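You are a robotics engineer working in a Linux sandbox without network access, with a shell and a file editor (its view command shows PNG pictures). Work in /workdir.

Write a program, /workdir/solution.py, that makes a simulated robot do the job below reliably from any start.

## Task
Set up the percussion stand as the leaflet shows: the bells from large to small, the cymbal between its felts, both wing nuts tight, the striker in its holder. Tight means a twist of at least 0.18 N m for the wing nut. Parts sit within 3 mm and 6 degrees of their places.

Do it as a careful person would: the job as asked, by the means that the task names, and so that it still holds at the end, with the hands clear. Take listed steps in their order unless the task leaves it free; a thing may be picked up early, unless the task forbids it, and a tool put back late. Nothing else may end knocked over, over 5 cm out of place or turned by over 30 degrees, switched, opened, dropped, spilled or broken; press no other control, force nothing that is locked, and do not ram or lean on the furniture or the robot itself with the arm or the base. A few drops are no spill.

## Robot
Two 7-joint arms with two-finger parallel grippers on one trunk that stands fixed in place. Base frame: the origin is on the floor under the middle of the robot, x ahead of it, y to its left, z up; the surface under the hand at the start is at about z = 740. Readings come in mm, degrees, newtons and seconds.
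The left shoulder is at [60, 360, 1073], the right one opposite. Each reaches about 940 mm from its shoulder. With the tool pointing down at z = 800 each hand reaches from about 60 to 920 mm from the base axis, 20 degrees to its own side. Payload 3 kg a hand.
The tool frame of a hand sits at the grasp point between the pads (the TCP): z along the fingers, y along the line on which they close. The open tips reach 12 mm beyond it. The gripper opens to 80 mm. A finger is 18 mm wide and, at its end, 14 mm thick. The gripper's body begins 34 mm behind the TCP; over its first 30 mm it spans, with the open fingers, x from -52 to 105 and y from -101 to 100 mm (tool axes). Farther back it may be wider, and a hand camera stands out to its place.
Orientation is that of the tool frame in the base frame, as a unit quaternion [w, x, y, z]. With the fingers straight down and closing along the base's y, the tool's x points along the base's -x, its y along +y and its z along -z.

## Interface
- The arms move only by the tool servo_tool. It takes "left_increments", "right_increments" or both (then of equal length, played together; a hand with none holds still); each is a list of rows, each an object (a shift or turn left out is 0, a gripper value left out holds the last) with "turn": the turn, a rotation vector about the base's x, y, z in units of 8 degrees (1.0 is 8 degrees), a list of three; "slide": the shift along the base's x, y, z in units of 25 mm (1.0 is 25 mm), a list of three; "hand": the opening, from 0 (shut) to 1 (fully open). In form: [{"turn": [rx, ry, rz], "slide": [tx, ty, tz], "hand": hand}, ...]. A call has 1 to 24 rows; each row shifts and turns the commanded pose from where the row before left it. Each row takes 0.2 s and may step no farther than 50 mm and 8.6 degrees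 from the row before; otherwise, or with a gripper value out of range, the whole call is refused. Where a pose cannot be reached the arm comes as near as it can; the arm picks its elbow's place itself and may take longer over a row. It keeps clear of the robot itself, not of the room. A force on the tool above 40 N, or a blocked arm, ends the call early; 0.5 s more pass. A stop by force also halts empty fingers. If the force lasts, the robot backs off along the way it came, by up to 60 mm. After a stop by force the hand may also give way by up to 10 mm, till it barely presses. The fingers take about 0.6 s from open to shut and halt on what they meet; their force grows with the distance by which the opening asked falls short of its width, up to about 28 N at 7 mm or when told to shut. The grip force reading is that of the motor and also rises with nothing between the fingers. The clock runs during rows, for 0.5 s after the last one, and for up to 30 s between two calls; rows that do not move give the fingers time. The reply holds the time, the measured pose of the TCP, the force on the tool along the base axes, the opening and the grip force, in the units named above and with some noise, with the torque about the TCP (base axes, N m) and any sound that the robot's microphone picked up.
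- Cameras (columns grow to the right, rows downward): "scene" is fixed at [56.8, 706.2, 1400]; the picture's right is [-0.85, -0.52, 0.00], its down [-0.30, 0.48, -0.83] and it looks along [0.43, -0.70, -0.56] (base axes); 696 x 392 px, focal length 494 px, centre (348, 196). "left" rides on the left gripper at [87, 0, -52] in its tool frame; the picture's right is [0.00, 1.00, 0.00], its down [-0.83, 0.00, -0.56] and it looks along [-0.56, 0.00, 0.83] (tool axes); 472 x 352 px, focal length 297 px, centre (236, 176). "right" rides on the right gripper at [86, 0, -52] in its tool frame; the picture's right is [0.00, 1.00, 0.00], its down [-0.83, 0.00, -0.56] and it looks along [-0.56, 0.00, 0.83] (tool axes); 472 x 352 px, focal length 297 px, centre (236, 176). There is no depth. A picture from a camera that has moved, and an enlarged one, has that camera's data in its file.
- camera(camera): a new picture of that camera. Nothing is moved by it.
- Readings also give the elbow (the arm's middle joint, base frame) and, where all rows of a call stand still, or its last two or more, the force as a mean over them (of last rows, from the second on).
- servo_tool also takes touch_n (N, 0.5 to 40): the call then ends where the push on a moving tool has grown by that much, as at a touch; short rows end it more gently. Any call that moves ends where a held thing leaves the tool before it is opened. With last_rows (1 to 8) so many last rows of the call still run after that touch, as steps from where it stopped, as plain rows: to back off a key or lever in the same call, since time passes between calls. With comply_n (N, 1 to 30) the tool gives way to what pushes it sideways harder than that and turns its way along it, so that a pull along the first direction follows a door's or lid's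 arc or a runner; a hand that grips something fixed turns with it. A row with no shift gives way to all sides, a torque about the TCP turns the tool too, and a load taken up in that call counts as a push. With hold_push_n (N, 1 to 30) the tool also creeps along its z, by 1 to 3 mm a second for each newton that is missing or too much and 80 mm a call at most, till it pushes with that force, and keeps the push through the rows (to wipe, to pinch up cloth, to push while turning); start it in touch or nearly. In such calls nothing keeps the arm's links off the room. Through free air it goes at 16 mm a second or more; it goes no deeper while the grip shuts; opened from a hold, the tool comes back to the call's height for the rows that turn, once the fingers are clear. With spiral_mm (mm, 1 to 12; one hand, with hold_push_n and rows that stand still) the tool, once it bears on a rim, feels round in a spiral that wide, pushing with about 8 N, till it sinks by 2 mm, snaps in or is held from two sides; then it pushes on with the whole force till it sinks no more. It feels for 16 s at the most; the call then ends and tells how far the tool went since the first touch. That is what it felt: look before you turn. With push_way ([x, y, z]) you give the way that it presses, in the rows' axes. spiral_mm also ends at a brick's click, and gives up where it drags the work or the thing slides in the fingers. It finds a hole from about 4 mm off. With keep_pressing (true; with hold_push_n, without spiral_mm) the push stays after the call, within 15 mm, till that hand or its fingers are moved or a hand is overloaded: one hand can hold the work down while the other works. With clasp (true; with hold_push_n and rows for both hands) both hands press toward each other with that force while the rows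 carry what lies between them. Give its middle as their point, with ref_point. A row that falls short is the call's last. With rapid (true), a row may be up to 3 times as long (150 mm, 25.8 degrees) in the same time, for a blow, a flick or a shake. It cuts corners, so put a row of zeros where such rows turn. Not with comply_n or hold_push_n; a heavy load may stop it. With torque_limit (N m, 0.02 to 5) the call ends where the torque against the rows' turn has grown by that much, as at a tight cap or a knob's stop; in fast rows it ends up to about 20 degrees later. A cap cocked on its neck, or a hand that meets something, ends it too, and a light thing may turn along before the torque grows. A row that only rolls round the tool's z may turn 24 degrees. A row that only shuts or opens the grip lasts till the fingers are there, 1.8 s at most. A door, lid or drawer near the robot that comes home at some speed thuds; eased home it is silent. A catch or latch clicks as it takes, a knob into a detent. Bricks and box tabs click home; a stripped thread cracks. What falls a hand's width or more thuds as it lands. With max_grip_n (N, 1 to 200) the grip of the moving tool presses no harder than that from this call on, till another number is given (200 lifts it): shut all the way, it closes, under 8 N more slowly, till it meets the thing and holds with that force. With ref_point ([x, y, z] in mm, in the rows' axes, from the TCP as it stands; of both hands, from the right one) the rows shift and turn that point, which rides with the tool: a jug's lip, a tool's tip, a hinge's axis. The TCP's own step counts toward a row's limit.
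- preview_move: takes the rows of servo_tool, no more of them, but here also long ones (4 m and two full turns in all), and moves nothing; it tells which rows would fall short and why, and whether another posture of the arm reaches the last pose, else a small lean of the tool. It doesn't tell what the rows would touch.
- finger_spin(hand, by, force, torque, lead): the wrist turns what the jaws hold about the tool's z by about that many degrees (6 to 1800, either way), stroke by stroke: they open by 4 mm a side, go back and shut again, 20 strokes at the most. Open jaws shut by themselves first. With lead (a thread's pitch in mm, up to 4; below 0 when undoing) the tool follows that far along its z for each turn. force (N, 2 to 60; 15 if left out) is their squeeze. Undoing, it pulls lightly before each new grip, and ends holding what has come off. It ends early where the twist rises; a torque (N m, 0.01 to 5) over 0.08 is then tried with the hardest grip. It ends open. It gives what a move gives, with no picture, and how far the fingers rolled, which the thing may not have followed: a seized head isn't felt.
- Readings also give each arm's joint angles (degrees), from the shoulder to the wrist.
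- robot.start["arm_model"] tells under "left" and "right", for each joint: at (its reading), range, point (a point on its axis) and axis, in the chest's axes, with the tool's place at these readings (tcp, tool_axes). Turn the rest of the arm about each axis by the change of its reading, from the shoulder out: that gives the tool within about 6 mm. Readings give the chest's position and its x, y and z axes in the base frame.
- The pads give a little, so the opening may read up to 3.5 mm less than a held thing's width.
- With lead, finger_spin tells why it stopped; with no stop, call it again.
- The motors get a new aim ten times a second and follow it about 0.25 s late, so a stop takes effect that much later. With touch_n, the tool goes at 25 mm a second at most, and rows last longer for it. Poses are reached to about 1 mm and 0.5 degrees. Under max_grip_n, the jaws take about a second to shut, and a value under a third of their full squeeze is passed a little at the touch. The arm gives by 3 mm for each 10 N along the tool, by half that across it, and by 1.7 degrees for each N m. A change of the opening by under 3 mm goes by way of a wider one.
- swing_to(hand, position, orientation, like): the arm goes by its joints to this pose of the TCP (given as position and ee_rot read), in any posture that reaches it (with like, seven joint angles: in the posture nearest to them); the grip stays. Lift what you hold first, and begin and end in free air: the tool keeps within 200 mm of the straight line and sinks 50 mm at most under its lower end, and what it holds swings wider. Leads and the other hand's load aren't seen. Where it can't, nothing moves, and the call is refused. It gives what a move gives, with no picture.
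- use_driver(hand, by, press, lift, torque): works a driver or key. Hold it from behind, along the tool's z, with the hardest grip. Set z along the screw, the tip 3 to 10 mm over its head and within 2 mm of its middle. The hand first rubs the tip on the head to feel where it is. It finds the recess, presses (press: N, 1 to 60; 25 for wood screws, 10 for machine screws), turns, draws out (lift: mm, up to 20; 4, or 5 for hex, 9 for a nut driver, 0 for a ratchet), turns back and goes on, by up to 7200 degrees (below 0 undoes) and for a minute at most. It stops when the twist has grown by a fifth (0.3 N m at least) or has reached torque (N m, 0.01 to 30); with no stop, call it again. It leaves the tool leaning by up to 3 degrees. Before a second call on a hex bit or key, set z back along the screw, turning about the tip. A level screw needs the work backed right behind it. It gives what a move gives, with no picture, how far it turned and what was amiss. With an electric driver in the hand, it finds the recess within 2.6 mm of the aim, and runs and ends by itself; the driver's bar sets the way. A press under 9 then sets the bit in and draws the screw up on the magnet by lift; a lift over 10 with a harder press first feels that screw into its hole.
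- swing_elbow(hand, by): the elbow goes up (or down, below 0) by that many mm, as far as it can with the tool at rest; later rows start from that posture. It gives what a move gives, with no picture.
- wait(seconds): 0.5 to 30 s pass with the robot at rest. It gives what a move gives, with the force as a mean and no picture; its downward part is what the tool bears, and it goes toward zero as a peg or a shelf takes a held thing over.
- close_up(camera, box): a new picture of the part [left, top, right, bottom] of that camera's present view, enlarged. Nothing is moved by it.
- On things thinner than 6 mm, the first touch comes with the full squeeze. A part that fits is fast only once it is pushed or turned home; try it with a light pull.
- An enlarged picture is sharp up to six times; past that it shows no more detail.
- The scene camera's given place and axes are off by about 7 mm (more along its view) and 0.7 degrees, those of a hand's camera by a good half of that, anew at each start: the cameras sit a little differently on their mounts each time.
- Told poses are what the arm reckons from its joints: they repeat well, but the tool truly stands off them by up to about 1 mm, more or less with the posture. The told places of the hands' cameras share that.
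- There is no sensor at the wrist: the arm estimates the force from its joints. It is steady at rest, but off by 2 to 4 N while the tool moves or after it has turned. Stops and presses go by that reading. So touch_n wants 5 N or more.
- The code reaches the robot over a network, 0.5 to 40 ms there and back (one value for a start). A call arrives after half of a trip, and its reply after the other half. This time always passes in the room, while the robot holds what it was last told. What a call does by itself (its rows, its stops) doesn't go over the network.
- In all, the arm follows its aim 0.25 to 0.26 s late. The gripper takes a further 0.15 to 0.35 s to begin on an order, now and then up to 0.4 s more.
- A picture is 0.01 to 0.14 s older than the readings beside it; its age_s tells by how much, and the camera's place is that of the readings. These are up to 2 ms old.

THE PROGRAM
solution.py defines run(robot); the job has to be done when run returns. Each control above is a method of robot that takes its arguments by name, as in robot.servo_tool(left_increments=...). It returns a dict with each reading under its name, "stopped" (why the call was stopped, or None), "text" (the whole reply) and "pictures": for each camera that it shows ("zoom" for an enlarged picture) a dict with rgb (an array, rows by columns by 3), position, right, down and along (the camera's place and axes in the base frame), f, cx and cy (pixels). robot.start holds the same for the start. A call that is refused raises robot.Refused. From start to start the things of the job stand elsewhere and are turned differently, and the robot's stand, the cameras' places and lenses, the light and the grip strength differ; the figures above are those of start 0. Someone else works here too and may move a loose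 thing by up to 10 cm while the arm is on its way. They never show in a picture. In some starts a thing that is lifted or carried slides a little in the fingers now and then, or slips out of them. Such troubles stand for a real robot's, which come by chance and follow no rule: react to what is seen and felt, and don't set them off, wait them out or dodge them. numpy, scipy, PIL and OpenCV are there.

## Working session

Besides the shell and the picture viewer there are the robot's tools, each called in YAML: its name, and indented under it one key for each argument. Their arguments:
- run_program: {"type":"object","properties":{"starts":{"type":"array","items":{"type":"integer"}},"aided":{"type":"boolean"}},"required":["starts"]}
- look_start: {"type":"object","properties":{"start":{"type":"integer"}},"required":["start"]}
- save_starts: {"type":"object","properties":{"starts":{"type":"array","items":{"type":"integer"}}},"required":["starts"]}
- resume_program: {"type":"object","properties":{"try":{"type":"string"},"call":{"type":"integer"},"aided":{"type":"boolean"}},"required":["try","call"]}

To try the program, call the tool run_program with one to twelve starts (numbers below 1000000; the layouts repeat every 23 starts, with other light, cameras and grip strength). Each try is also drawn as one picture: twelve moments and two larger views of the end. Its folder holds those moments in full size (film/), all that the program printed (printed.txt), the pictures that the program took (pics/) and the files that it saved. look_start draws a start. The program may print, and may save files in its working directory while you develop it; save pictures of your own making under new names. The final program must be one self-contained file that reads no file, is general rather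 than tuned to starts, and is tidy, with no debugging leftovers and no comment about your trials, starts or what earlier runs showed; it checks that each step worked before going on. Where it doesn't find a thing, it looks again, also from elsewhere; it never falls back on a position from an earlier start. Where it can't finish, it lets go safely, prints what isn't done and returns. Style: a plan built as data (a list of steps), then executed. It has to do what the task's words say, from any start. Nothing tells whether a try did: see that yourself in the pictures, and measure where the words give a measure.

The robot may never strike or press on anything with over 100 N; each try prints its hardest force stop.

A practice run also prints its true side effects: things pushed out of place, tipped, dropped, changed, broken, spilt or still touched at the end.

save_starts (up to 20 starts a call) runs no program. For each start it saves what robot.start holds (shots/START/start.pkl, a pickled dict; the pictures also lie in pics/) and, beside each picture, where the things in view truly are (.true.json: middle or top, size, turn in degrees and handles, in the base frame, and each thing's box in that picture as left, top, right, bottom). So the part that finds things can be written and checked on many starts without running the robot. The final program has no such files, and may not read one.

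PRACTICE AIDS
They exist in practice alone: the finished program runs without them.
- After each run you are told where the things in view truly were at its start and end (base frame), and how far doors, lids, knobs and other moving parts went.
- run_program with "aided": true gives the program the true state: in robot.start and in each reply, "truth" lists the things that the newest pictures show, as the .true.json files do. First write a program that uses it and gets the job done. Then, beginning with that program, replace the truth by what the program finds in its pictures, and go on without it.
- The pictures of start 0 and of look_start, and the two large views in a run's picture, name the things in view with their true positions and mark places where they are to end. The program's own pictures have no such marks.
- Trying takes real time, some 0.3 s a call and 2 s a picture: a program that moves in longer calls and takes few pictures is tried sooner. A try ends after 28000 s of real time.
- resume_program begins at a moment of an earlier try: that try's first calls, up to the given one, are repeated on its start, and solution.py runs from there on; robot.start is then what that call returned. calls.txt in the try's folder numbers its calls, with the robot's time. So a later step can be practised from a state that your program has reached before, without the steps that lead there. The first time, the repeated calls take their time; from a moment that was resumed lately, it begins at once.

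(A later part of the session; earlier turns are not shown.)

View /workdir/runs/003_start2/pics/000_scene.png

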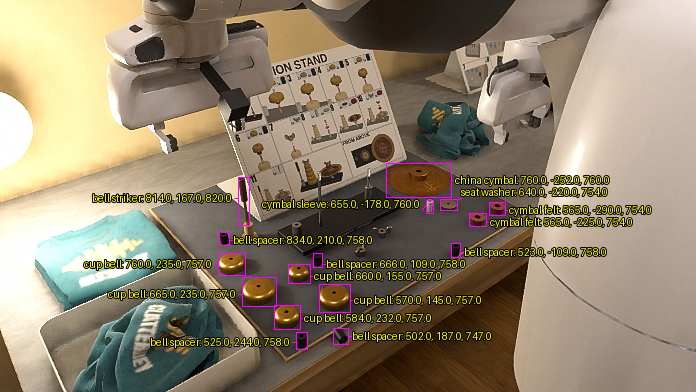

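```bash
cd /workdir; mkdir -p dev; cat > dev/base.py <<'EOF'
import numpy as np, cv2, pickle, json
from scipy.spatial.transform import Rotation as Rot
from PIL import Image
DOWN = Rot.from_matrix([[-1,0,0],[0,1,0],[0,0,-1]])
def ori(yaw=0, pitch=0):
    return Rot.from_euler('z',yaw,degrees=True)*Rot.from_euler('y',pitch,degrees=True)*DOWN
class Bot:
    def __init__(s, robot):
        s.r=robot; s.last=robot.start; s.n=0
    def pos(s,h): return np.array(s.last[h+'_position'],float)
    def rot(s,h):
        w,x,y,z=s.last[h+'_ee_rot']; return Rot.from_quat([x,y,z,w])
    def call(s,name,**k):
        r=getattr(s.r,name)(**k)
        if 'left_position' in r: s.last=r
        return r
    def move(s,h,p,R=None,hand=None,step=40,ang=8,**k):
        d=np.array(p,float)-s.pos(h)
        rv=np.zeros(3) if R is None else (R*s.rot(h).inv()).as_rotvec(degrees=True)
        n=max(1,int(np.ceil(np.linalg.norm(d)/step)),int(np.ceil(np.linalg.norm(rv)/ang)))
        row={'slide':(d/n/25).tolist(),'turn':(rv/n/8).tolist()}
        if hand is not None: row['hand']=hand/80
        while n>0:
            m=min(n,24); n-=m
            r=s.call('servo_tool',**{h+'_increments':[row]*m},**k)
            if r['stopped']: print('stopped',r['stopped']); break
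        return r
    def save(s,pic,name):
        Image.fromarray(np.asarray(pic['rgb']).astype(np.uint8)).save(name+'.png')
        pickle.dump(pic,open(name+'.pkl','wb'))
EOF
cat dev/base.py > solution.py; cat >> solution.py <<'EOF'
import time
def run(robot):
    b=Bot(robot)
    t=time.time()
    r=b.move('right',[450,-400,1050],ori())
    print(time.time()-t, r['text'], r['pictures'].keys())
    r=b.move('left',[520,20,1000],ori(0,-25))
    print(r['text'])
    t=time.time()
    r=b.call('camera',camera='left'); print(time.time()-t, r['text'],r.keys())
    b.save(r['pictures']['left'],'leaf')
    i=0
    for top in (0,110,220):
        for left in (40,170,300):
            r=b.call('close_up',camera='left',box=[left,top,left+150,top+120])
            b.save(r['pictures']['zoom'],f'leaf{i}'); i+=1
    print(r['text'], {k:v for k,v in r['pictures']['zoom'].items() if k!='rgb'}, r['pictures']['zoom']['rgb'].shape)
    r=b.move('left',[420,40,900],ori(0,-10))
    r=b.call('camera',camera='left'); b.save(r['pictures']['left'],'stand'); print(r.get('truth'))
    r=b.move('left',[480,20,1080],ori(0,34))
    r=b.call('camera',camera='left'); b.save(r['pictures']['left'],'top'); print(r.get('truth'))
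    print(r['text'])
EOF
```

```text
(no output)
```

run_program:
  starts: [0]
  aided: true

```text
start 0: the program ran to its end; ended at 10 s after 16 calls; force stops 0; side effects: none; picture: runs/004_start0/film.png
truly, at the start (base frame, mm): bell spacer middle [304.0, 109.0, 750.0], turned 144.0 degrees; cup bell middle [465.0, 285.0, 757.0], turned 90.0 degrees; bell spacer middle [537.0, 194.0, 758.0], turned 141.0 degrees; cup bell middle [370.0, 195.0, 757.0], turned 90.0 degrees; bell spacer middle [459.0, 44.0, 758.0], turned 170.0 degrees; cup bell middle [560.0, 285.0, 757.0], turned 90.0 degrees; bell spacer middle [426.0, -109.0, 758.0], turned -95.0 degrees; cup bell middle [370.0, 285.0, 757.0], turned 90.0 degrees; bell spacer middle [389.0, -116.0, 758.0], turned -102.0 degrees; cup bell middle [478.0, 205.0, 757.0], turned 86.0 degrees; seat washer middle [440.0, -170.0, 754.0], turned 90.0 degrees; cymbal sleeve middle [462.0, -266.0, 760.0], turned -64.0 degrees; cymbal felt middle [365.0, -175.0, 754.0], turned 90.0 degrees; china cymbal middle [560.0, -202.0, 760.0], turned 90.0 degrees; cymbal felt middle [376.0, -247.0, 754.0], turned -32.0 degrees; bell striker middle [614.0, 217.0, 820.0], turned 90.0 degrees
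truly, at the end (base frame, mm): bell spacer middle [304.0, 109.0, 750.0], turned 144.0 degrees; cup bell middle [465.0, 285.0, 757.0], turned 90.0 degrees; bell spacer middle [537.0, 194.0, 758.0], turned 141.0 degrees; cup bell middle [370.0, 195.0, 757.0], turned 90.0 degrees; bell spacer middle [459.0, 44.0, 758.0], turned 170.0 degrees; cup bell middle [560.0, 285.0, 757.0], turned 90.0 degrees; bell spacer middle [426.0, -109.0, 758.0], turned -95.0 degrees; cup bell middle [370.0, 285.0, 757.0], turned 90.0 degrees; bell spacer middle [389.0, -116.0, 758.0], turned -102.0 degrees; cup bell middle [478.0, 205.0, 757.0], turned 86.0 degrees; seat washer middle [440.0, -170.0, 754.0], turned 90.0 degrees; cymbal sleeve middle [462.0, -266.0, 760.0], turned -64.0 degrees; cymbal felt middle [365.0, -175.0, 754.0], turned 90.0 degrees; china cymbal middle [560.0, -202.0, 760.0], turned 90.0 degrees; cymbal felt middle [376.0, -247.0, 754.0], turned -32.0 degrees; bell striker middle [614.0, 217.0, 820.0], turned 90.0 degrees
76.0, -247.0, 754.0], 'size': [32.0, 32.0, 12.0], 'yaw': -32.0, 'tilt': 0, 'foot_top_z': [748.0, 760.0]}, {'name': 'bell striker', 'centre': [614.0, 217.0, 820.0], 'size': [13.0, 13.0, 135.0], 'yaw': 90.0, 'tilt': 2, 'foot_top_z': [752.0, 887.0]}]
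[{'name': 'bell spacer', 'centre': [304.0, 109.0, 750.0], 'size': [16.0, 16.0, 20.0], 'yaw': 144.0, 'tilt': 0, 'foot_top_z': [740.0, 760.0]}, {'name': 'cup bell', 'centre': [465.0, 285.0, 757.0], 'size': [58.0, 55.0, 18.0], 'yaw': 90.0, 'tilt': 0, 'foot_top_z': [748.0, 766.0]}, {'name': 'bell spacer', 'centre': [537.0, 194.0, 758.0], 'size': [16.0, 16.0, 20.0], 'yaw': 141.0, 'tilt': 0, 'foot_top_z': [748.0, 768.0]}, {'name': 'cup bell', 'centre': [370.0, 195.0, 757.0], 'size': [53.0, 50.0, 18.0], 'yaw': 90.0, 'tilt': 0, 'foot_top_z': [748.0, 766.0]}, {'name': 'bell spacer', 'centre': [459.0, 44.0, 758.0], 'size': [16.0, 16.0, 20.0], 'yaw': 170.0, 'tilt': 0, 'foot_top_z': [748.0, 768.0]}, {'name': 'cup bell', 'centre': [560.0, 285.0, 757.0], 'size': [48.0, 46.0, 18.0], 'yaw': 90.0, 'tilt': 0, 'foot_top_z': [748.0, 766.0]}, {'name': 'bell spacer', 'centre': [426.0, -109.0, 758.0], 'size': [16.0, 16.0, 20.0], 'yaw': -95.0, 'tilt': 0, 'foot_top_z': [748.0, 768.0]}, {'name': 'cup bell', 'centre': [370.0, 285.0, 757.0], 'size': [43.0, 41.0, 18.0], 'yaw': 90.0, 'tilt': 0, 'foot_top_z': [748.0, 766.0]}, {'name': 'bell spacer', 'centre': [389.0, -116.0, 758.0], 'size': [16.0, 16.0, 20.0], 'yaw': -102.0, 'tilt': 0, 'foot_top_z': [748.0, 768.0]}, {'name': 'cup bell', 'centre': [478.0, 205.0, 757.0], 'size': [38.0, 36.0, 18.0], 'yaw': 86.0, 'tilt': 0, 'foot_top_z': [748.0, 766.0]}, {'name': 'seat washer', 'centre': [440.0, -170.0, 754.0], 'size': [36.0, 36.0, 4.0], 'yaw': 90.0, 'tilt': 0, 'foot_top_z': [752.0, 756.0]}, {'name': 'cymbal sleeve', 'centre': [462.0, -266.0, 760.0], 'size': [12.0, 12.0, 25.0], 'yaw': -64.0, 'tilt': 0, 'foot_top_z': [748.0, 773.0]}, {'name': 'cymbal felt', 'centre': [365.0, -175.0, 754.0], 'size': [32.0, 32.0, 12.0], 'yaw': 90.0, 'tilt': 0, 'foot_top_z':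 [748.0, 760.0]}, {'name': 'china cymbal', 'centre': [560.0, -202.0, 760.0], 'size': [150.0, 146.0, 24.0], 'yaw': 90.0, 'tilt': 0, 'foot_top_z': [748.0, 772.0]}, {'name': 'cymbal felt', 'centre': [376.0, -247.0, 754.0], 'size': [32.0, 32.0, 12.0], 'yaw': -32.0, 'tilt': 0, 'foot_top_z': [748.0, 760.0]}, {'name': 'bell striker', 'centre': [614.0, 217.0, 820.0], 'size': [13.0, 13.0, 135.0], 'yaw': 90.0, 'tilt': 2, 'foot_top_z': [752.0, 887.0]}]
taken
```

```bash
cd /workdir/runs/004_start0; ls . pics; cut -c1-400 printed.txt | head -70; cat calls.txt | cut -c1-200
```

```text
.:
calls.txt
film
film.png
leaf.pkl
leaf.png
leaf0.pkl
leaf0.png
leaf1.pkl
leaf1.png
leaf2.pkl
leaf2.png
leaf3.pkl
leaf3.png
leaf4.pkl
leaf4.png
leaf5.pkl
leaf5.png
leaf6.pkl
leaf6.png
leaf7.pkl
leaf7.png
leaf8.pkl
leaf8.png
pics
printed.txt
solution.py
stand.pkl
stand.png
top.pkl
top.png

pics:
000_left.json
000_left.png
000_right.json
000_right.png
000_scene.json
000_scene.png
003_left.json
003_left.png
004_zoom.json
004_zoom.png
005_zoom.json
005_zoom.png
006_zoom.json
006_zoom.png
007_zoom.json
007_zoom.png
008_zoom.json
008_zoom.png
009_zoom.json
009_zoom.png
011_zoom.json
011_zoom.png
012_zoom.json
012_zoom.png
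013_zoom.json
013_zoom.png
015_left.json
015_left.png
017_left.json
017_left.png
1.022139072418213 time: 1.8
left_position: [580.2, 258.4, 1057.9]
left_ee_rot: [0.001, -0.004, 1.0, -0.001]
left_ft_force: [0.3, -1.1, -1.4]
left_wrist_torque: [0.14, -0.07, 0.01]
left_opening: 79.9
left_grip_force: 0.1
left_joint angles: [8.2, -2.3, 2.8, 123.3, 0.2, 58.8, 11.3]
left_elbow: [127.8, 346.0, 1392.0]
right_position: [449.4, -400.1, 1049.7]
right_ee_rot: [0.0, 0.0, 1.0, 0.002]
right_ft_force: [1.4, 0.1, -0.7]
right_wrist_torque: [0.12, 0.2, 0.04]
right_opening: 79.9
right_grip_force: 0.1
right_joint angles: [0.1, -26.3, -5.8, 148.6, -2.7, 57.7, -3.7]
right_elbow: [-7.0, -368.0, 1392.9]
right joints allow a turn about the tool's z of: [170.0, -250.0]
chest position: [0.1, 0.0, 1073.0]
chest axes: [[1.0, -0.0001, -0.0002], [0.0001, 1.0, -0.0001], [0.0002, 0.0001, 1.0]] dict_keys([])
time: 4.4
left_position: [520.3, 20.3, 1000.2]
left_ee_rot: [0.218, 0.001, 0.976, 0.0]
left_ft_force: [1.5, 0.4, -0.1]
left_wrist_torque: [0.16, -0.13, 0.12]
left_opening: 79.9
left_grip_force: 0.0
left_joint angles: [19.6, 2.8, 18.1, 132.3, -34.5, 28.9, 65.5]
left_elbow: [140.0, 304.0, 1384.9]
right_position: [449.9, -400.4, 1049.8]
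right_ee_rot: [-0.001, 0.001, 1.0, 0.001]
right_ft_force: [1.6, -0.3, -0.5]
right_wrist_torque: [0.05, 0.14, 0.01]
right_opening: 79.9
right_grip_force: 0.1
right_joint angles: [0.0, -26.1, -5.7, 148.3, -2.9, 57.8, -3.5]
right_elbow: [-5.1, -368.0, 1392.9]
left joints allow a turn about the tool's z of: [270.0, -50.0]
chest position: [-0.1, -0.1, 1073.0]
chest axes: [[1.0, 0.0, 0.0], [0.0, 1.0, 0.0], [0.0, 0.0, 1.0]]
0.3824019432067871 taken dict_keys(['stopped', 'text', 'taken', 'truth', 'pictures'])
2.93 times; it has an f, cx and cy of its own {'position': array([ 419. ,   20.8, 1010.8]), 'right': array([0.0013, 1.    , 0.0017]), 'down': array([ 0.5078, -0.0022,  0.8615]), 'along': array([ 8.615e-01, -2.000e-04, -5.078e-01]), 'f': 870.1, 'cx': -171.7, 'cy': -129.1, 'age_s': 0.122} (352, 472, 3)
[{'name': 'bell spacer', 'centre': [304.0, 109.0, 750.0], 'size': [16.0, 16.0, 20.0], 'yaw': 144.0, 'tilt': 0, 'foot_top_z': [740.0, 760.0]}, {'name': 'cup bell', 'centre': [465.0, 285.0, 757.0], 'size': [58.0, 55.0, 18.0], 'yaw': 90.0, 'tilt': 0, 'foot_top_z': [748.0, 766.0]}, {'name': 'bell spacer', 'centre': [537.0, 194.0, 758.0], 'size': [16.0, 16.0, 20.0], 'yaw': 141.0, 'tilt': 0, 'foot_top_z
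[{'name': 'bell spacer', 'centre': [304.0, 109.0, 750.0], 'size': [16.0, 16.0, 20.0], 'yaw': 144.0, 'tilt': 0, 'foot_top_z': [740.0, 760.0]}, {'name': 'cup bell', 'centre': [465.0, 285.0, 757.0], 'size': [58.0, 55.0, 18.0], 'yaw': 90.0, 'tilt': 0, 'foot_top_z': [748.0, 766.0]}, {'name': 'bell spacer', 'centre': [537.0, 194.0, 758.0], 'size': [16.0, 16.0, 20.0], 'yaw': 141.0, 'tilt': 0, 'foot_top_z
taken
1 1.8 s servo_tool
2 4.4 s servo_tool
3 4.4 s camera
4 4.5 s close_up
5 4.6 s close_up
6 4.7 s close_up
7 4.9 s close_up
8 5.0 s close_up
9 5.1 s close_up
10 5.2 s close_up
11 5.3 s close_up
12 5.5 s close_up
13 7.7 s servo_tool
14 7.7 s camera
15 9.7 s servo_tool
16 9.7 s camera
```

```bash
cd /workdir/runs/004_start0; python3 -c "
from PIL import Image
W=Image.new('RGB',(472*3,352*3))
for i in range(9): W.paste(Image.open(f'leaf{i}.png'),(472*(i%3),352*(i//3)))
W.rotate(180).save('/workdir/pics/leaf.png')
W=Image.new('RGB',(472*3,352))
for i,n in enumerate(['leaf','stand','top']): W.paste(Image.open(n+'.png').rotate(180),(472*i,0))
W=W.resize((472*3*3//2,352*3//2),Image.LANCZOS)
W.save('/workdir/pics/v.png')
"
```

```text
(no output)
```

View /workdir/pics/leaf.png

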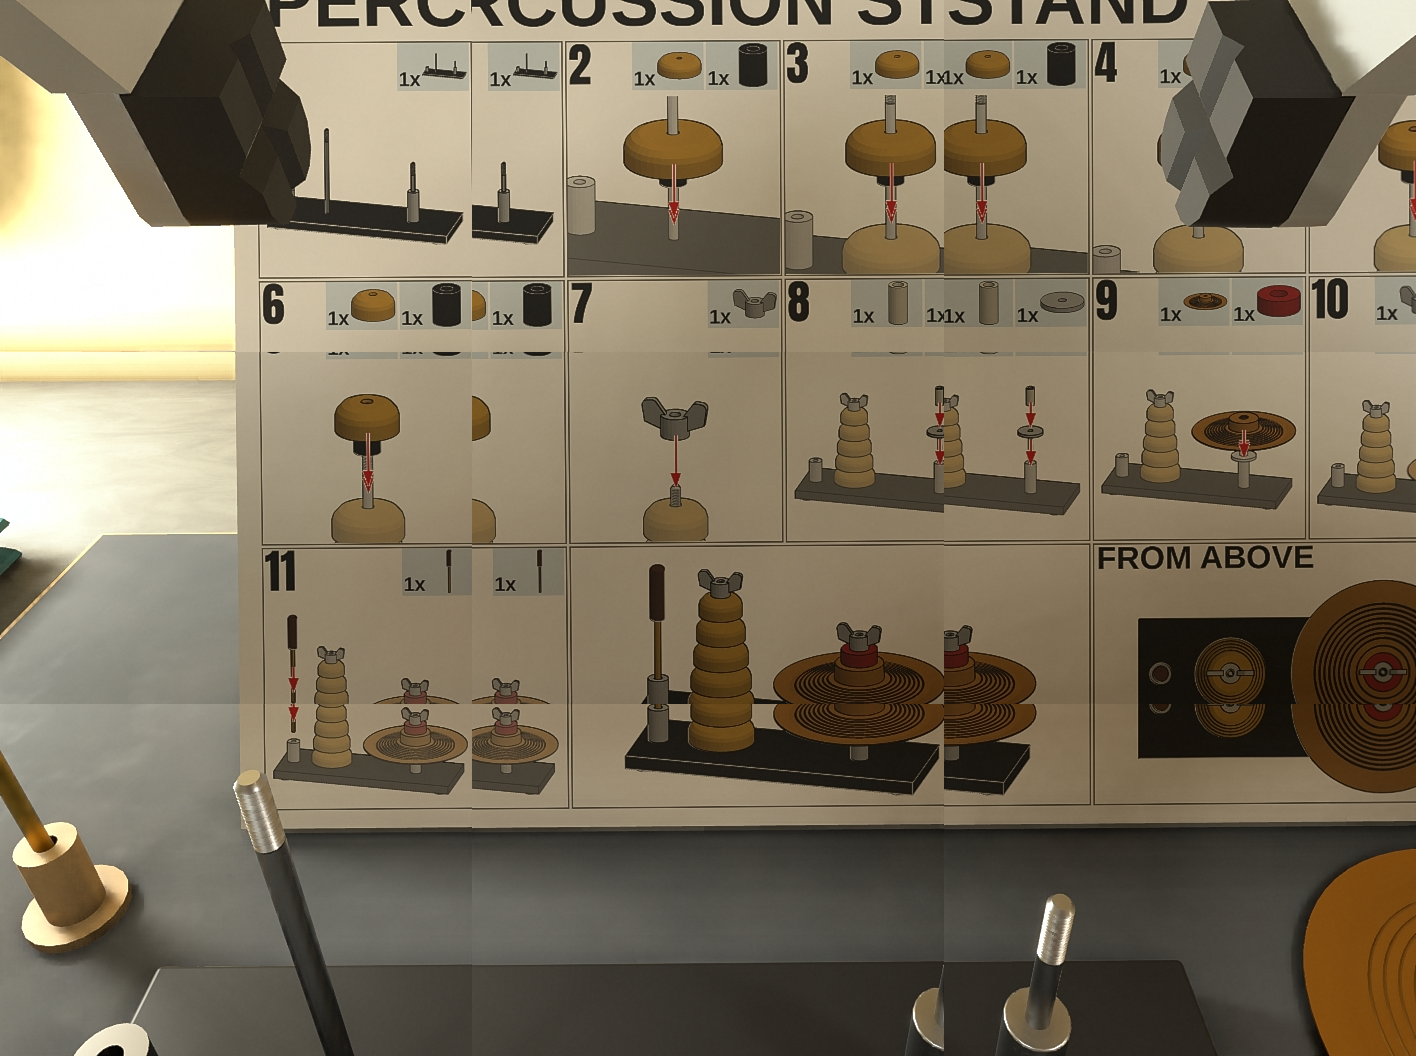

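View /workdir/pics/v.png

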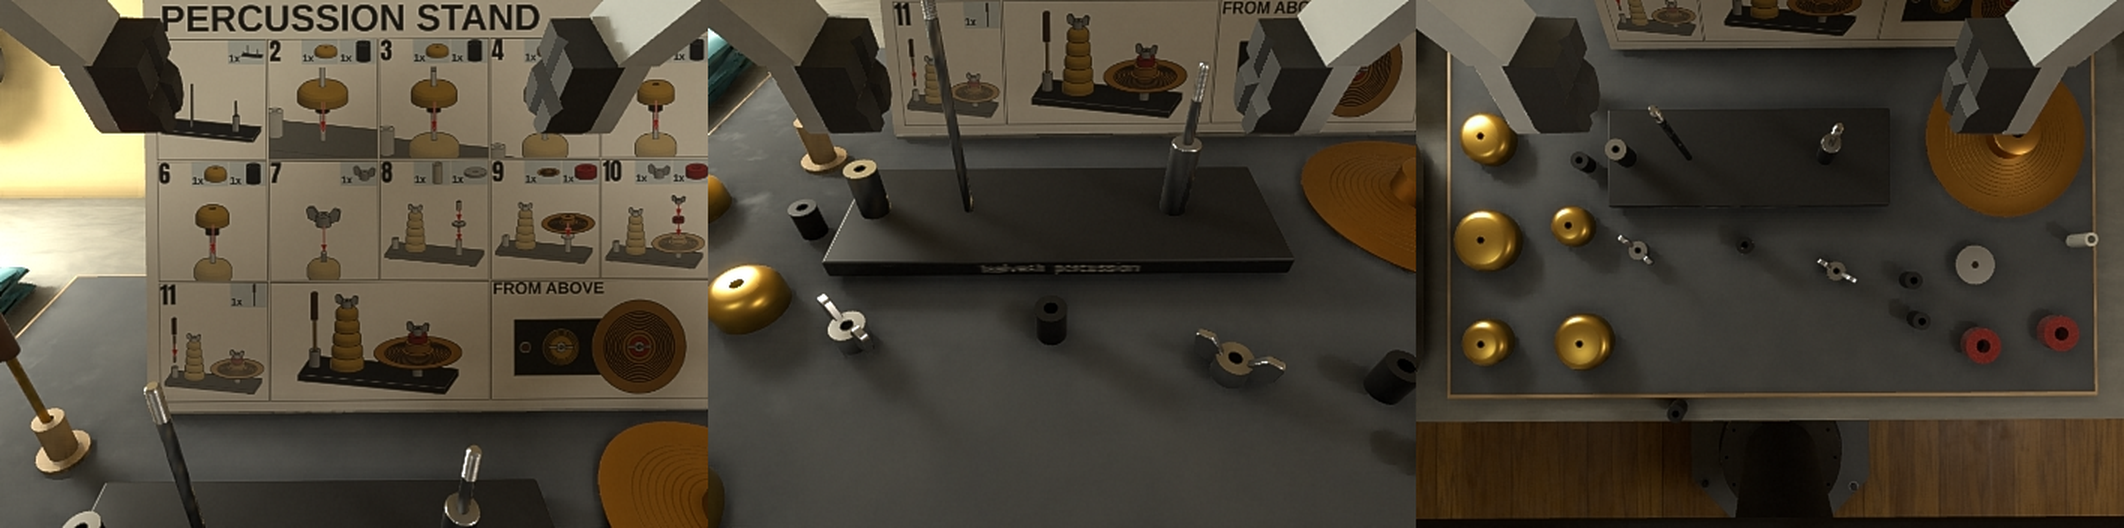

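View /workdir/runs/004_start0/film.png

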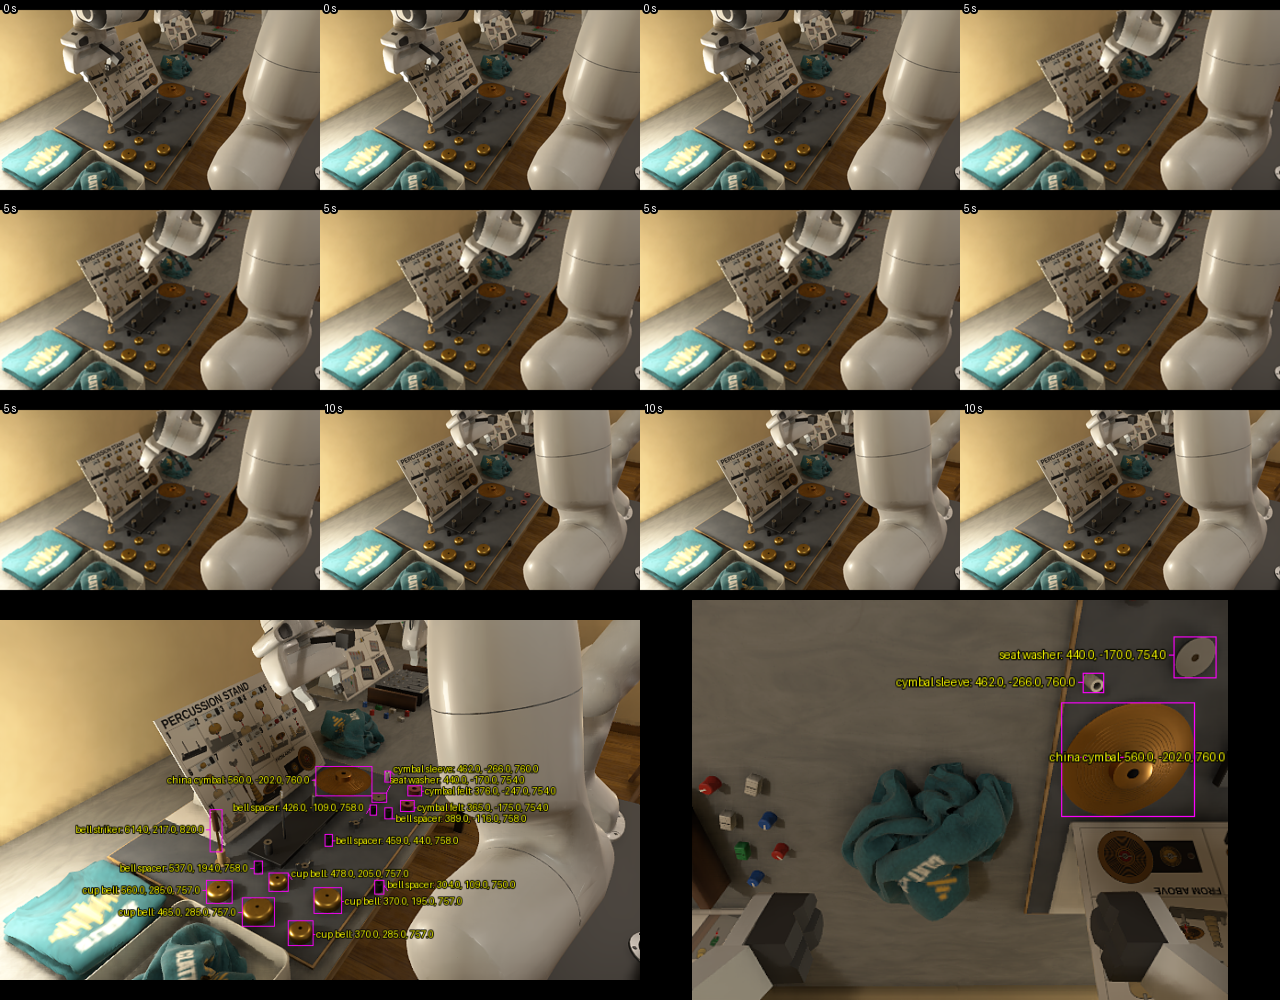

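```bash
cd /workdir; cat >> dev/base.py <<'EOF'
    def cam(s,h):
        R=s.rot(h); return s.pos(h)+R.apply([87,0,-52]), R.apply(np.array([[0,1,0],[-.828,0,-.561],[-.561,0,.828]]))
    def zoom(s,h,p,size,name):
        c,A=s.cam(h); q=A@(np.array(p,float)-c); u=236+297*q[0]/q[2]; v=176+297*q[1]/q[2]
        hh=min(176,max(29.5,297*size/2/q[2])); w=hh*472/352
        u=np.clip(u,w,472-w); v=np.clip(v,hh,352-hh)
        r=s.call('close_up',camera=h,box=[int(round(u-w)),int(round(v-hh)),int(round(u+w)),int(round(v+hh))])
        pic=dict(r['pictures']['zoom']); pic['tcp']=s.pos(h); pic['quat']=s.rot(h).as_quat(); pic['open']=s.last[h+'_opening']; pic['truth']=r.get('truth'); pic['box']=[u-w,v-hh,u+w,v+hh]
        s.save(pic,name)
    def snap(s,h,name):
        r=s.call('camera',camera=h)
        pic=dict(r['pictures'][h]); pic['truth']=r.get('truth')
        if h!='scene': pic['tcp']=s.pos(h); pic['quat']=s.rot(h).as_quat(); pic['open']=s.last[h+'_opening']; pic['joints']=s.last[h+'_joint angles']
        s.save(pic,name)
    def go(s,h,p,R=None,**k):
        r=s.move(h,p,R,**k); a=s.pos(h)
        r=s.call('wait',seconds=0.5)
        print('go',h,p,a,s.pos(h),None if R is None else np.round((R*s.rot(h).inv()).as_rotvec(degrees=True),2),s.last[h+'_joint angles'],s.last[h+'_ft_force'])
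EOF
cat dev/base.py > solution.py; cat >> solution.py <<'EOF'
def run(robot):
    b=Bot(robot)
    b.go('right',[450,-400,1050],ori())
    L='left'
    # calibration set
    for i,(p,yaw,pit) in enumerate([([480,60,1050],0,34),([480,160,1050],0,34),([400,60,1000],0,10),([480,60,950],0,0),([480,60,950],-45,0),([480,60,950],-90,0),([480,60,950],-135,0),([480,60,950],40,0)]):
        b.go(L,p,ori(yaw,pit)); b.snap(L,f'cal{i}')
    b.go(L,[450,140,830],ori(0,0)); b.snap(L,'a0')
    b.zoom(L,[452,140,760],50,'nutA'); b.zoom(L,[478,205,757],60,'bell38'); b.zoom(L,[545,153,785],70,'holder'); b.zoom(L,[537,194,758],40,'spacer')
    b.zoom(L,b.pos(L)+[0,40,0],35,'fingA'); b.zoom(L,b.pos(L)+[0,-40,0],35,'fingB')
    b.go(L,[450,140,930],ori(0,0))
    b.go(L,[545,100,920],ori(0,0),hand=16); b.snap(L,'a1'); b.zoom(L,[545,100,885],50,'rodA'); b.zoom(L,b.pos(L),40,'fing16')
    b.go(L,[560,217,920],ori(0,0),hand=80); b.snap(L,'a2'); b.zoom(L,[614,217,765],60,'strfoot'); b.zoom(L,[614,217,860],70,'strtop')
    b.go(L,[450,350,1050],ori(0,0))
    Rr='right'
    b.go(Rr,[440,-170,930],ori(0,0))
    b.go(Rr,[440,-170,800],ori(0,0)); b.snap(Rr,'b0'); b.zoom(Rr,[440,-170,754],50,'washer'); b.zoom(Rr,[560,-202,760],110,'cymbal')
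    b.go(Rr,[440,-250,810],ori(0,0)); b.zoom(Rr,[462,-266,760],45,'sleeve'); b.zoom(Rr,[376,-247,754],50,'felt')
    b.go(Rr,[440,-40,810],ori(0,0)); b.snap(Rr,'b1'); b.zoom(Rr,[435,-40,758],50,'nutB');b.zoom(Rr,[545,-32,800],110,'post')
    b.go(Rr,[440,-40,900],ori(0,0))
    b.go(Rr,[545,-32,890],ori(0,0)); b.snap(Rr,'b2'); b.zoom(Rr,[545,-32,835],70,'rodB')
    b.go(Rr,[450,-100,1100],ori(0,0))
    b.go(Rr,[450,50,1200],ori(90,-30)); b.snap(Rr,'hand'); b.zoom(Rr,[430,350,1100],220,'handz')
EOF
```

```text
(no output)
```

run_program:
  starts: [0]
  aided: true

```text
start 0: the program ran to its end; ended at 64 s after 77 calls; force stops 0; side effects: none; picture: runs/005_start0/film.png
truly, at the start (base frame, mm): bell spacer middle [304.0, 109.0, 750.0], turned 144.0 degrees; cup bell middle [465.0, 285.0, 757.0], turned 90.0 degrees; bell spacer middle [537.0, 194.0, 758.0], turned 141.0 degrees; cup bell middle [370.0, 195.0, 757.0], turned 90.0 degrees; bell spacer middle [459.0, 44.0, 758.0], turned 170.0 degrees; cup bell middle [560.0, 285.0, 757.0], turned 90.0 degrees; bell spacer middle [426.0, -109.0, 758.0], turned -95.0 degrees; cup bell middle [370.0, 285.0, 757.0], turned 90.0 degrees; bell spacer middle [389.0, -116.0, 758.0], turned -102.0 degrees; cup bell middle [478.0, 205.0, 757.0], turned 86.0 degrees; seat washer middle [440.0, -170.0, 754.0], turned 90.0 degrees; cymbal sleeve middle [462.0, -266.0, 760.0], turned -64.0 degrees; cymbal felt middle [365.0, -175.0, 754.0], turned 90.0 degrees; china cymbal middle [560.0, -202.0, 760.0], turned 90.0 degrees; cymbal felt middle [376.0, -247.0, 754.0], turned -32.0 degrees; bell striker middle [614.0, 217.0, 820.0], turned 90.0 degrees
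truly, at the end (base frame, mm): bell spacer middle [304.0, 109.0, 750.0], turned 144.0 degrees; cup bell middle [465.0, 285.0, 757.0], turned 90.0 degrees; bell spacer middle [537.0, 194.0, 758.0], turned 141.0 degrees; cup bell middle [370.0, 195.0, 757.0], turned 90.0 degrees; bell spacer middle [459.0, 44.0, 758.0], turned 170.0 degrees; cup bell middle [560.0, 285.0, 757.0], turned 90.0 degrees; bell spacer middle [426.0, -109.0, 758.0], turned -95.0 degrees; cup bell middle [370.0, 285.0, 757.0], turned 90.0 degrees; bell spacer middle [389.0, -116.0, 758.0], turned -102.0 degrees; cup bell middle [478.0, 205.0, 757.0], turned 86.0 degrees; seat washer middle [440.0, -170.0, 754.0], turned 90.0 degrees; cymbal sleeve middle [462.0, -266.0, 760.0], turned -64.0 degrees; cymbal felt middle [365.0, -175.0, 754.0], turned 90.0 degrees; china cymbal middle [560.0, -202.0, 760.0], turned 90.0 degrees; cymbal felt middle [376.0, -247.0, 754.0], turned -32.0 degrees; bell striker middle [614.0, 217.0, 820.0], turned 90.0 degrees
left [480, 60, 950] [480.7  60.1 949.4] [480.6  60.1 949.5] [ 0.04  0.11 -0.08] [16.9, 4.6, 18.6, 132.7, -2.1, 42.8, -7.9] [-0.6, 2.5, -2.5]
go left [480, 60, 950] [479.8  59.6 950.6] [479.8  59.6 950.5] [ 0.    0.   -0.16] [14.9, 4.6, 20.7, 132.7, -2.3, 43.0, -52.7] [-0.6, 5.4, -4.8]
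go left [480, 60, 950] [479.8  60.3 949.5] [479.9  60.3 949.5] [-0.04  0.11  0.08] [12.9, 4.7, 22.7, 132.8, -2.8, 42.8, -97.5] [-2.2, 8.7, -4.5]
go left [480, 60, 950] [479.9  60.9 949.6] [479.9  60.9 949.5] [-0.08  0.22  0.12] [20.6, 4.4, 14.9, 133.0, -1.9, 42.6, 76.6] [1.4, -3.1, 0.5]
go left [450, 140, 830] [449.5 139.3 829.9] [449.6 139.2 830. ] [ 0.23 -0.34 -0.23] [14.3, 12.1, 13.9, 147.1, -7.0, 21.4, 34.5] [0.7, -0.8, -1.1]
go left [450, 140, 930] [449.7 139.7 929.7] [449.8 139.7 929.5] [-0.11  0.23  0.23] [13.2, -3.8, 16.5, 146.7, 1.5, 36.8, 28.2] [-0.2, -0.6, 0.1]
go left [545, 100, 920] [545.8 100.4 921. ] [545.1 100.9 920.9] [ 0.11  0.11 -0.34] [13.0, 12.8, 15.2, 126.8, -5.0, 40.9, 31.9] [-0.1, -1.3, -0.9]
go left [560, 217, 920] [560.  216.6 919.4] [560.  216.7 919.4] [-0.11 -0.23  0.46] [5.1, 8.5, 10.9, 132.7, -2.6, 39.2, 17.4] [1.4, 0.6, -1.3]
go left [450, 350, 1050] [ 450.4  349.6 1050.3] [ 450.5  349.5 1050.4] [0.   0.23 0.  ] [-1.1, -26.4, 2.6, 148.7, 1.3, 57.5, 0.5] [1.5, -1.1, -0.3]
go right [440, -170, 930] [ 439.6 -170.2  930.3] [ 439.5 -170.3  930.1] [ 0.    0.11 -0.34] [12.7, -7.5, 14.2, 150.9, 3.0, 36.4, 24.1] [-0.6, -1.5, 0.1]
go right [440, -170, 800] [ 439.5 -169.7  800.5] [ 439.6 -169.9  800.4] [0.   0.23 0.34] [14.2, 15.0, 10.2, 150.7, -10.7, 14.6, 34.8] [0.8, -1.1, 0.8]
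go right [440, -250, 810] [ 440.1 -249.7  809.6] [ 440.2 -249.5  809.7] [ 0.23 -0.11 -0.23] [4.5, 10.2, 10.0, 156.0, -7.7, 14.2, 21.6] [0.7, -0.8, 0.9]
go right [440, -40, 810] [440.6 -40.2 810.1] [440.5 -40.7 810.1] [-0.23  0.    0.  ] [25.6, 20.9, 12.8, 137.3, -11.3, 22.6, 48.0] [0.3, -1.3, 0.1]
go right [440, -40, 900] [439.2 -39.9 900.2] [439.4 -39.7 899.8] [0.34 0.   0.  ] [23.0, 7.8, 16.9, 137.8, -4.3, 35.0, 43.3] [-0.7, -0.2, 0.3]
go right [545, -32, 890] [545.9 -32.3 890.4] [545.4 -32.1 890.4] [-0.34  0.   -0.11] [20.7, 21.2, 13.5, 119.6, -7.3, 39.8, 38.8] [0.8, -0.1, 1.0]
go right [450, -100, 1100] [ 449.5 -100.  1098.8] [ 449.7  -99.8 1099. ] [0.11 0.23 0.46] [18.4, -15.4, 14.4, 130.8, 4.0, 64.1, 30.9] [0.2, -0.5, 0.5]
go right [450, 50, 1200] [ 450.3   50.2 1200.4] [ 450.2   50.2 1200.2] [ 0.26  0.18 -0.37] [36.7, -10.5, 3.9, 118.4, 28.3, 55.2, -62.8] [0.7, -2.2, -1.0]
```

```bash
cd /workdir; cat > dev/mont.py <<'EOF'
import sys
from PIL import Image, ImageDraw
import numpy as np
def mont(files,out='/workdir/pics/m.png',cols=4,rot=True,gamma=0.75,scale=1):
    ims=[Image.open(f).convert('RGB') for f in files]
    w=max(i.width for i in ims); h=max(i.height for i in ims)
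    cols=min(cols,len(ims))
    W=Image.new('RGB',(w*cols,h*((len(ims)+cols-1)//cols)))
    for i,(im,f) in enumerate(zip(ims,files)):
        if rot and 'scene' not in f: im=im.rotate(180)
        im=Image.fromarray((255*(np.asarray(im)/255)**gamma).astype(np.uint8))
        ImageDraw.Draw(im).text((3,3),f.split('/')[-1],fill=(255,255,0))
        W.paste(im,(w*(i%cols),h*(i//cols)))
    if scale!=1: W=W.resize((int(W.width*scale),int(W.height*scale)),Image.LANCZOS)
    W.save(out)
if __name__=='__main__':
    a=sys.argv[1:]; k={}
    while '=' in a[0]:
        x,y=a.pop(0).split('='); k[x]=y if x=='out' else eval(y)
    mont(a,**k)
EOF
cd runs/005_start0; python3 ../../dev/mont.py {nutA,nutB,bell38,holder,spacer,fingA,fingB,fing16,rodA,rodB,post,washer,cymbal,sleeve,strfoot,strtop}.png; python3 ../../dev/mont.py out=/workdir/pics/m2.png {a1,b2,hand,handz}.png
```

```text
(no output)
```

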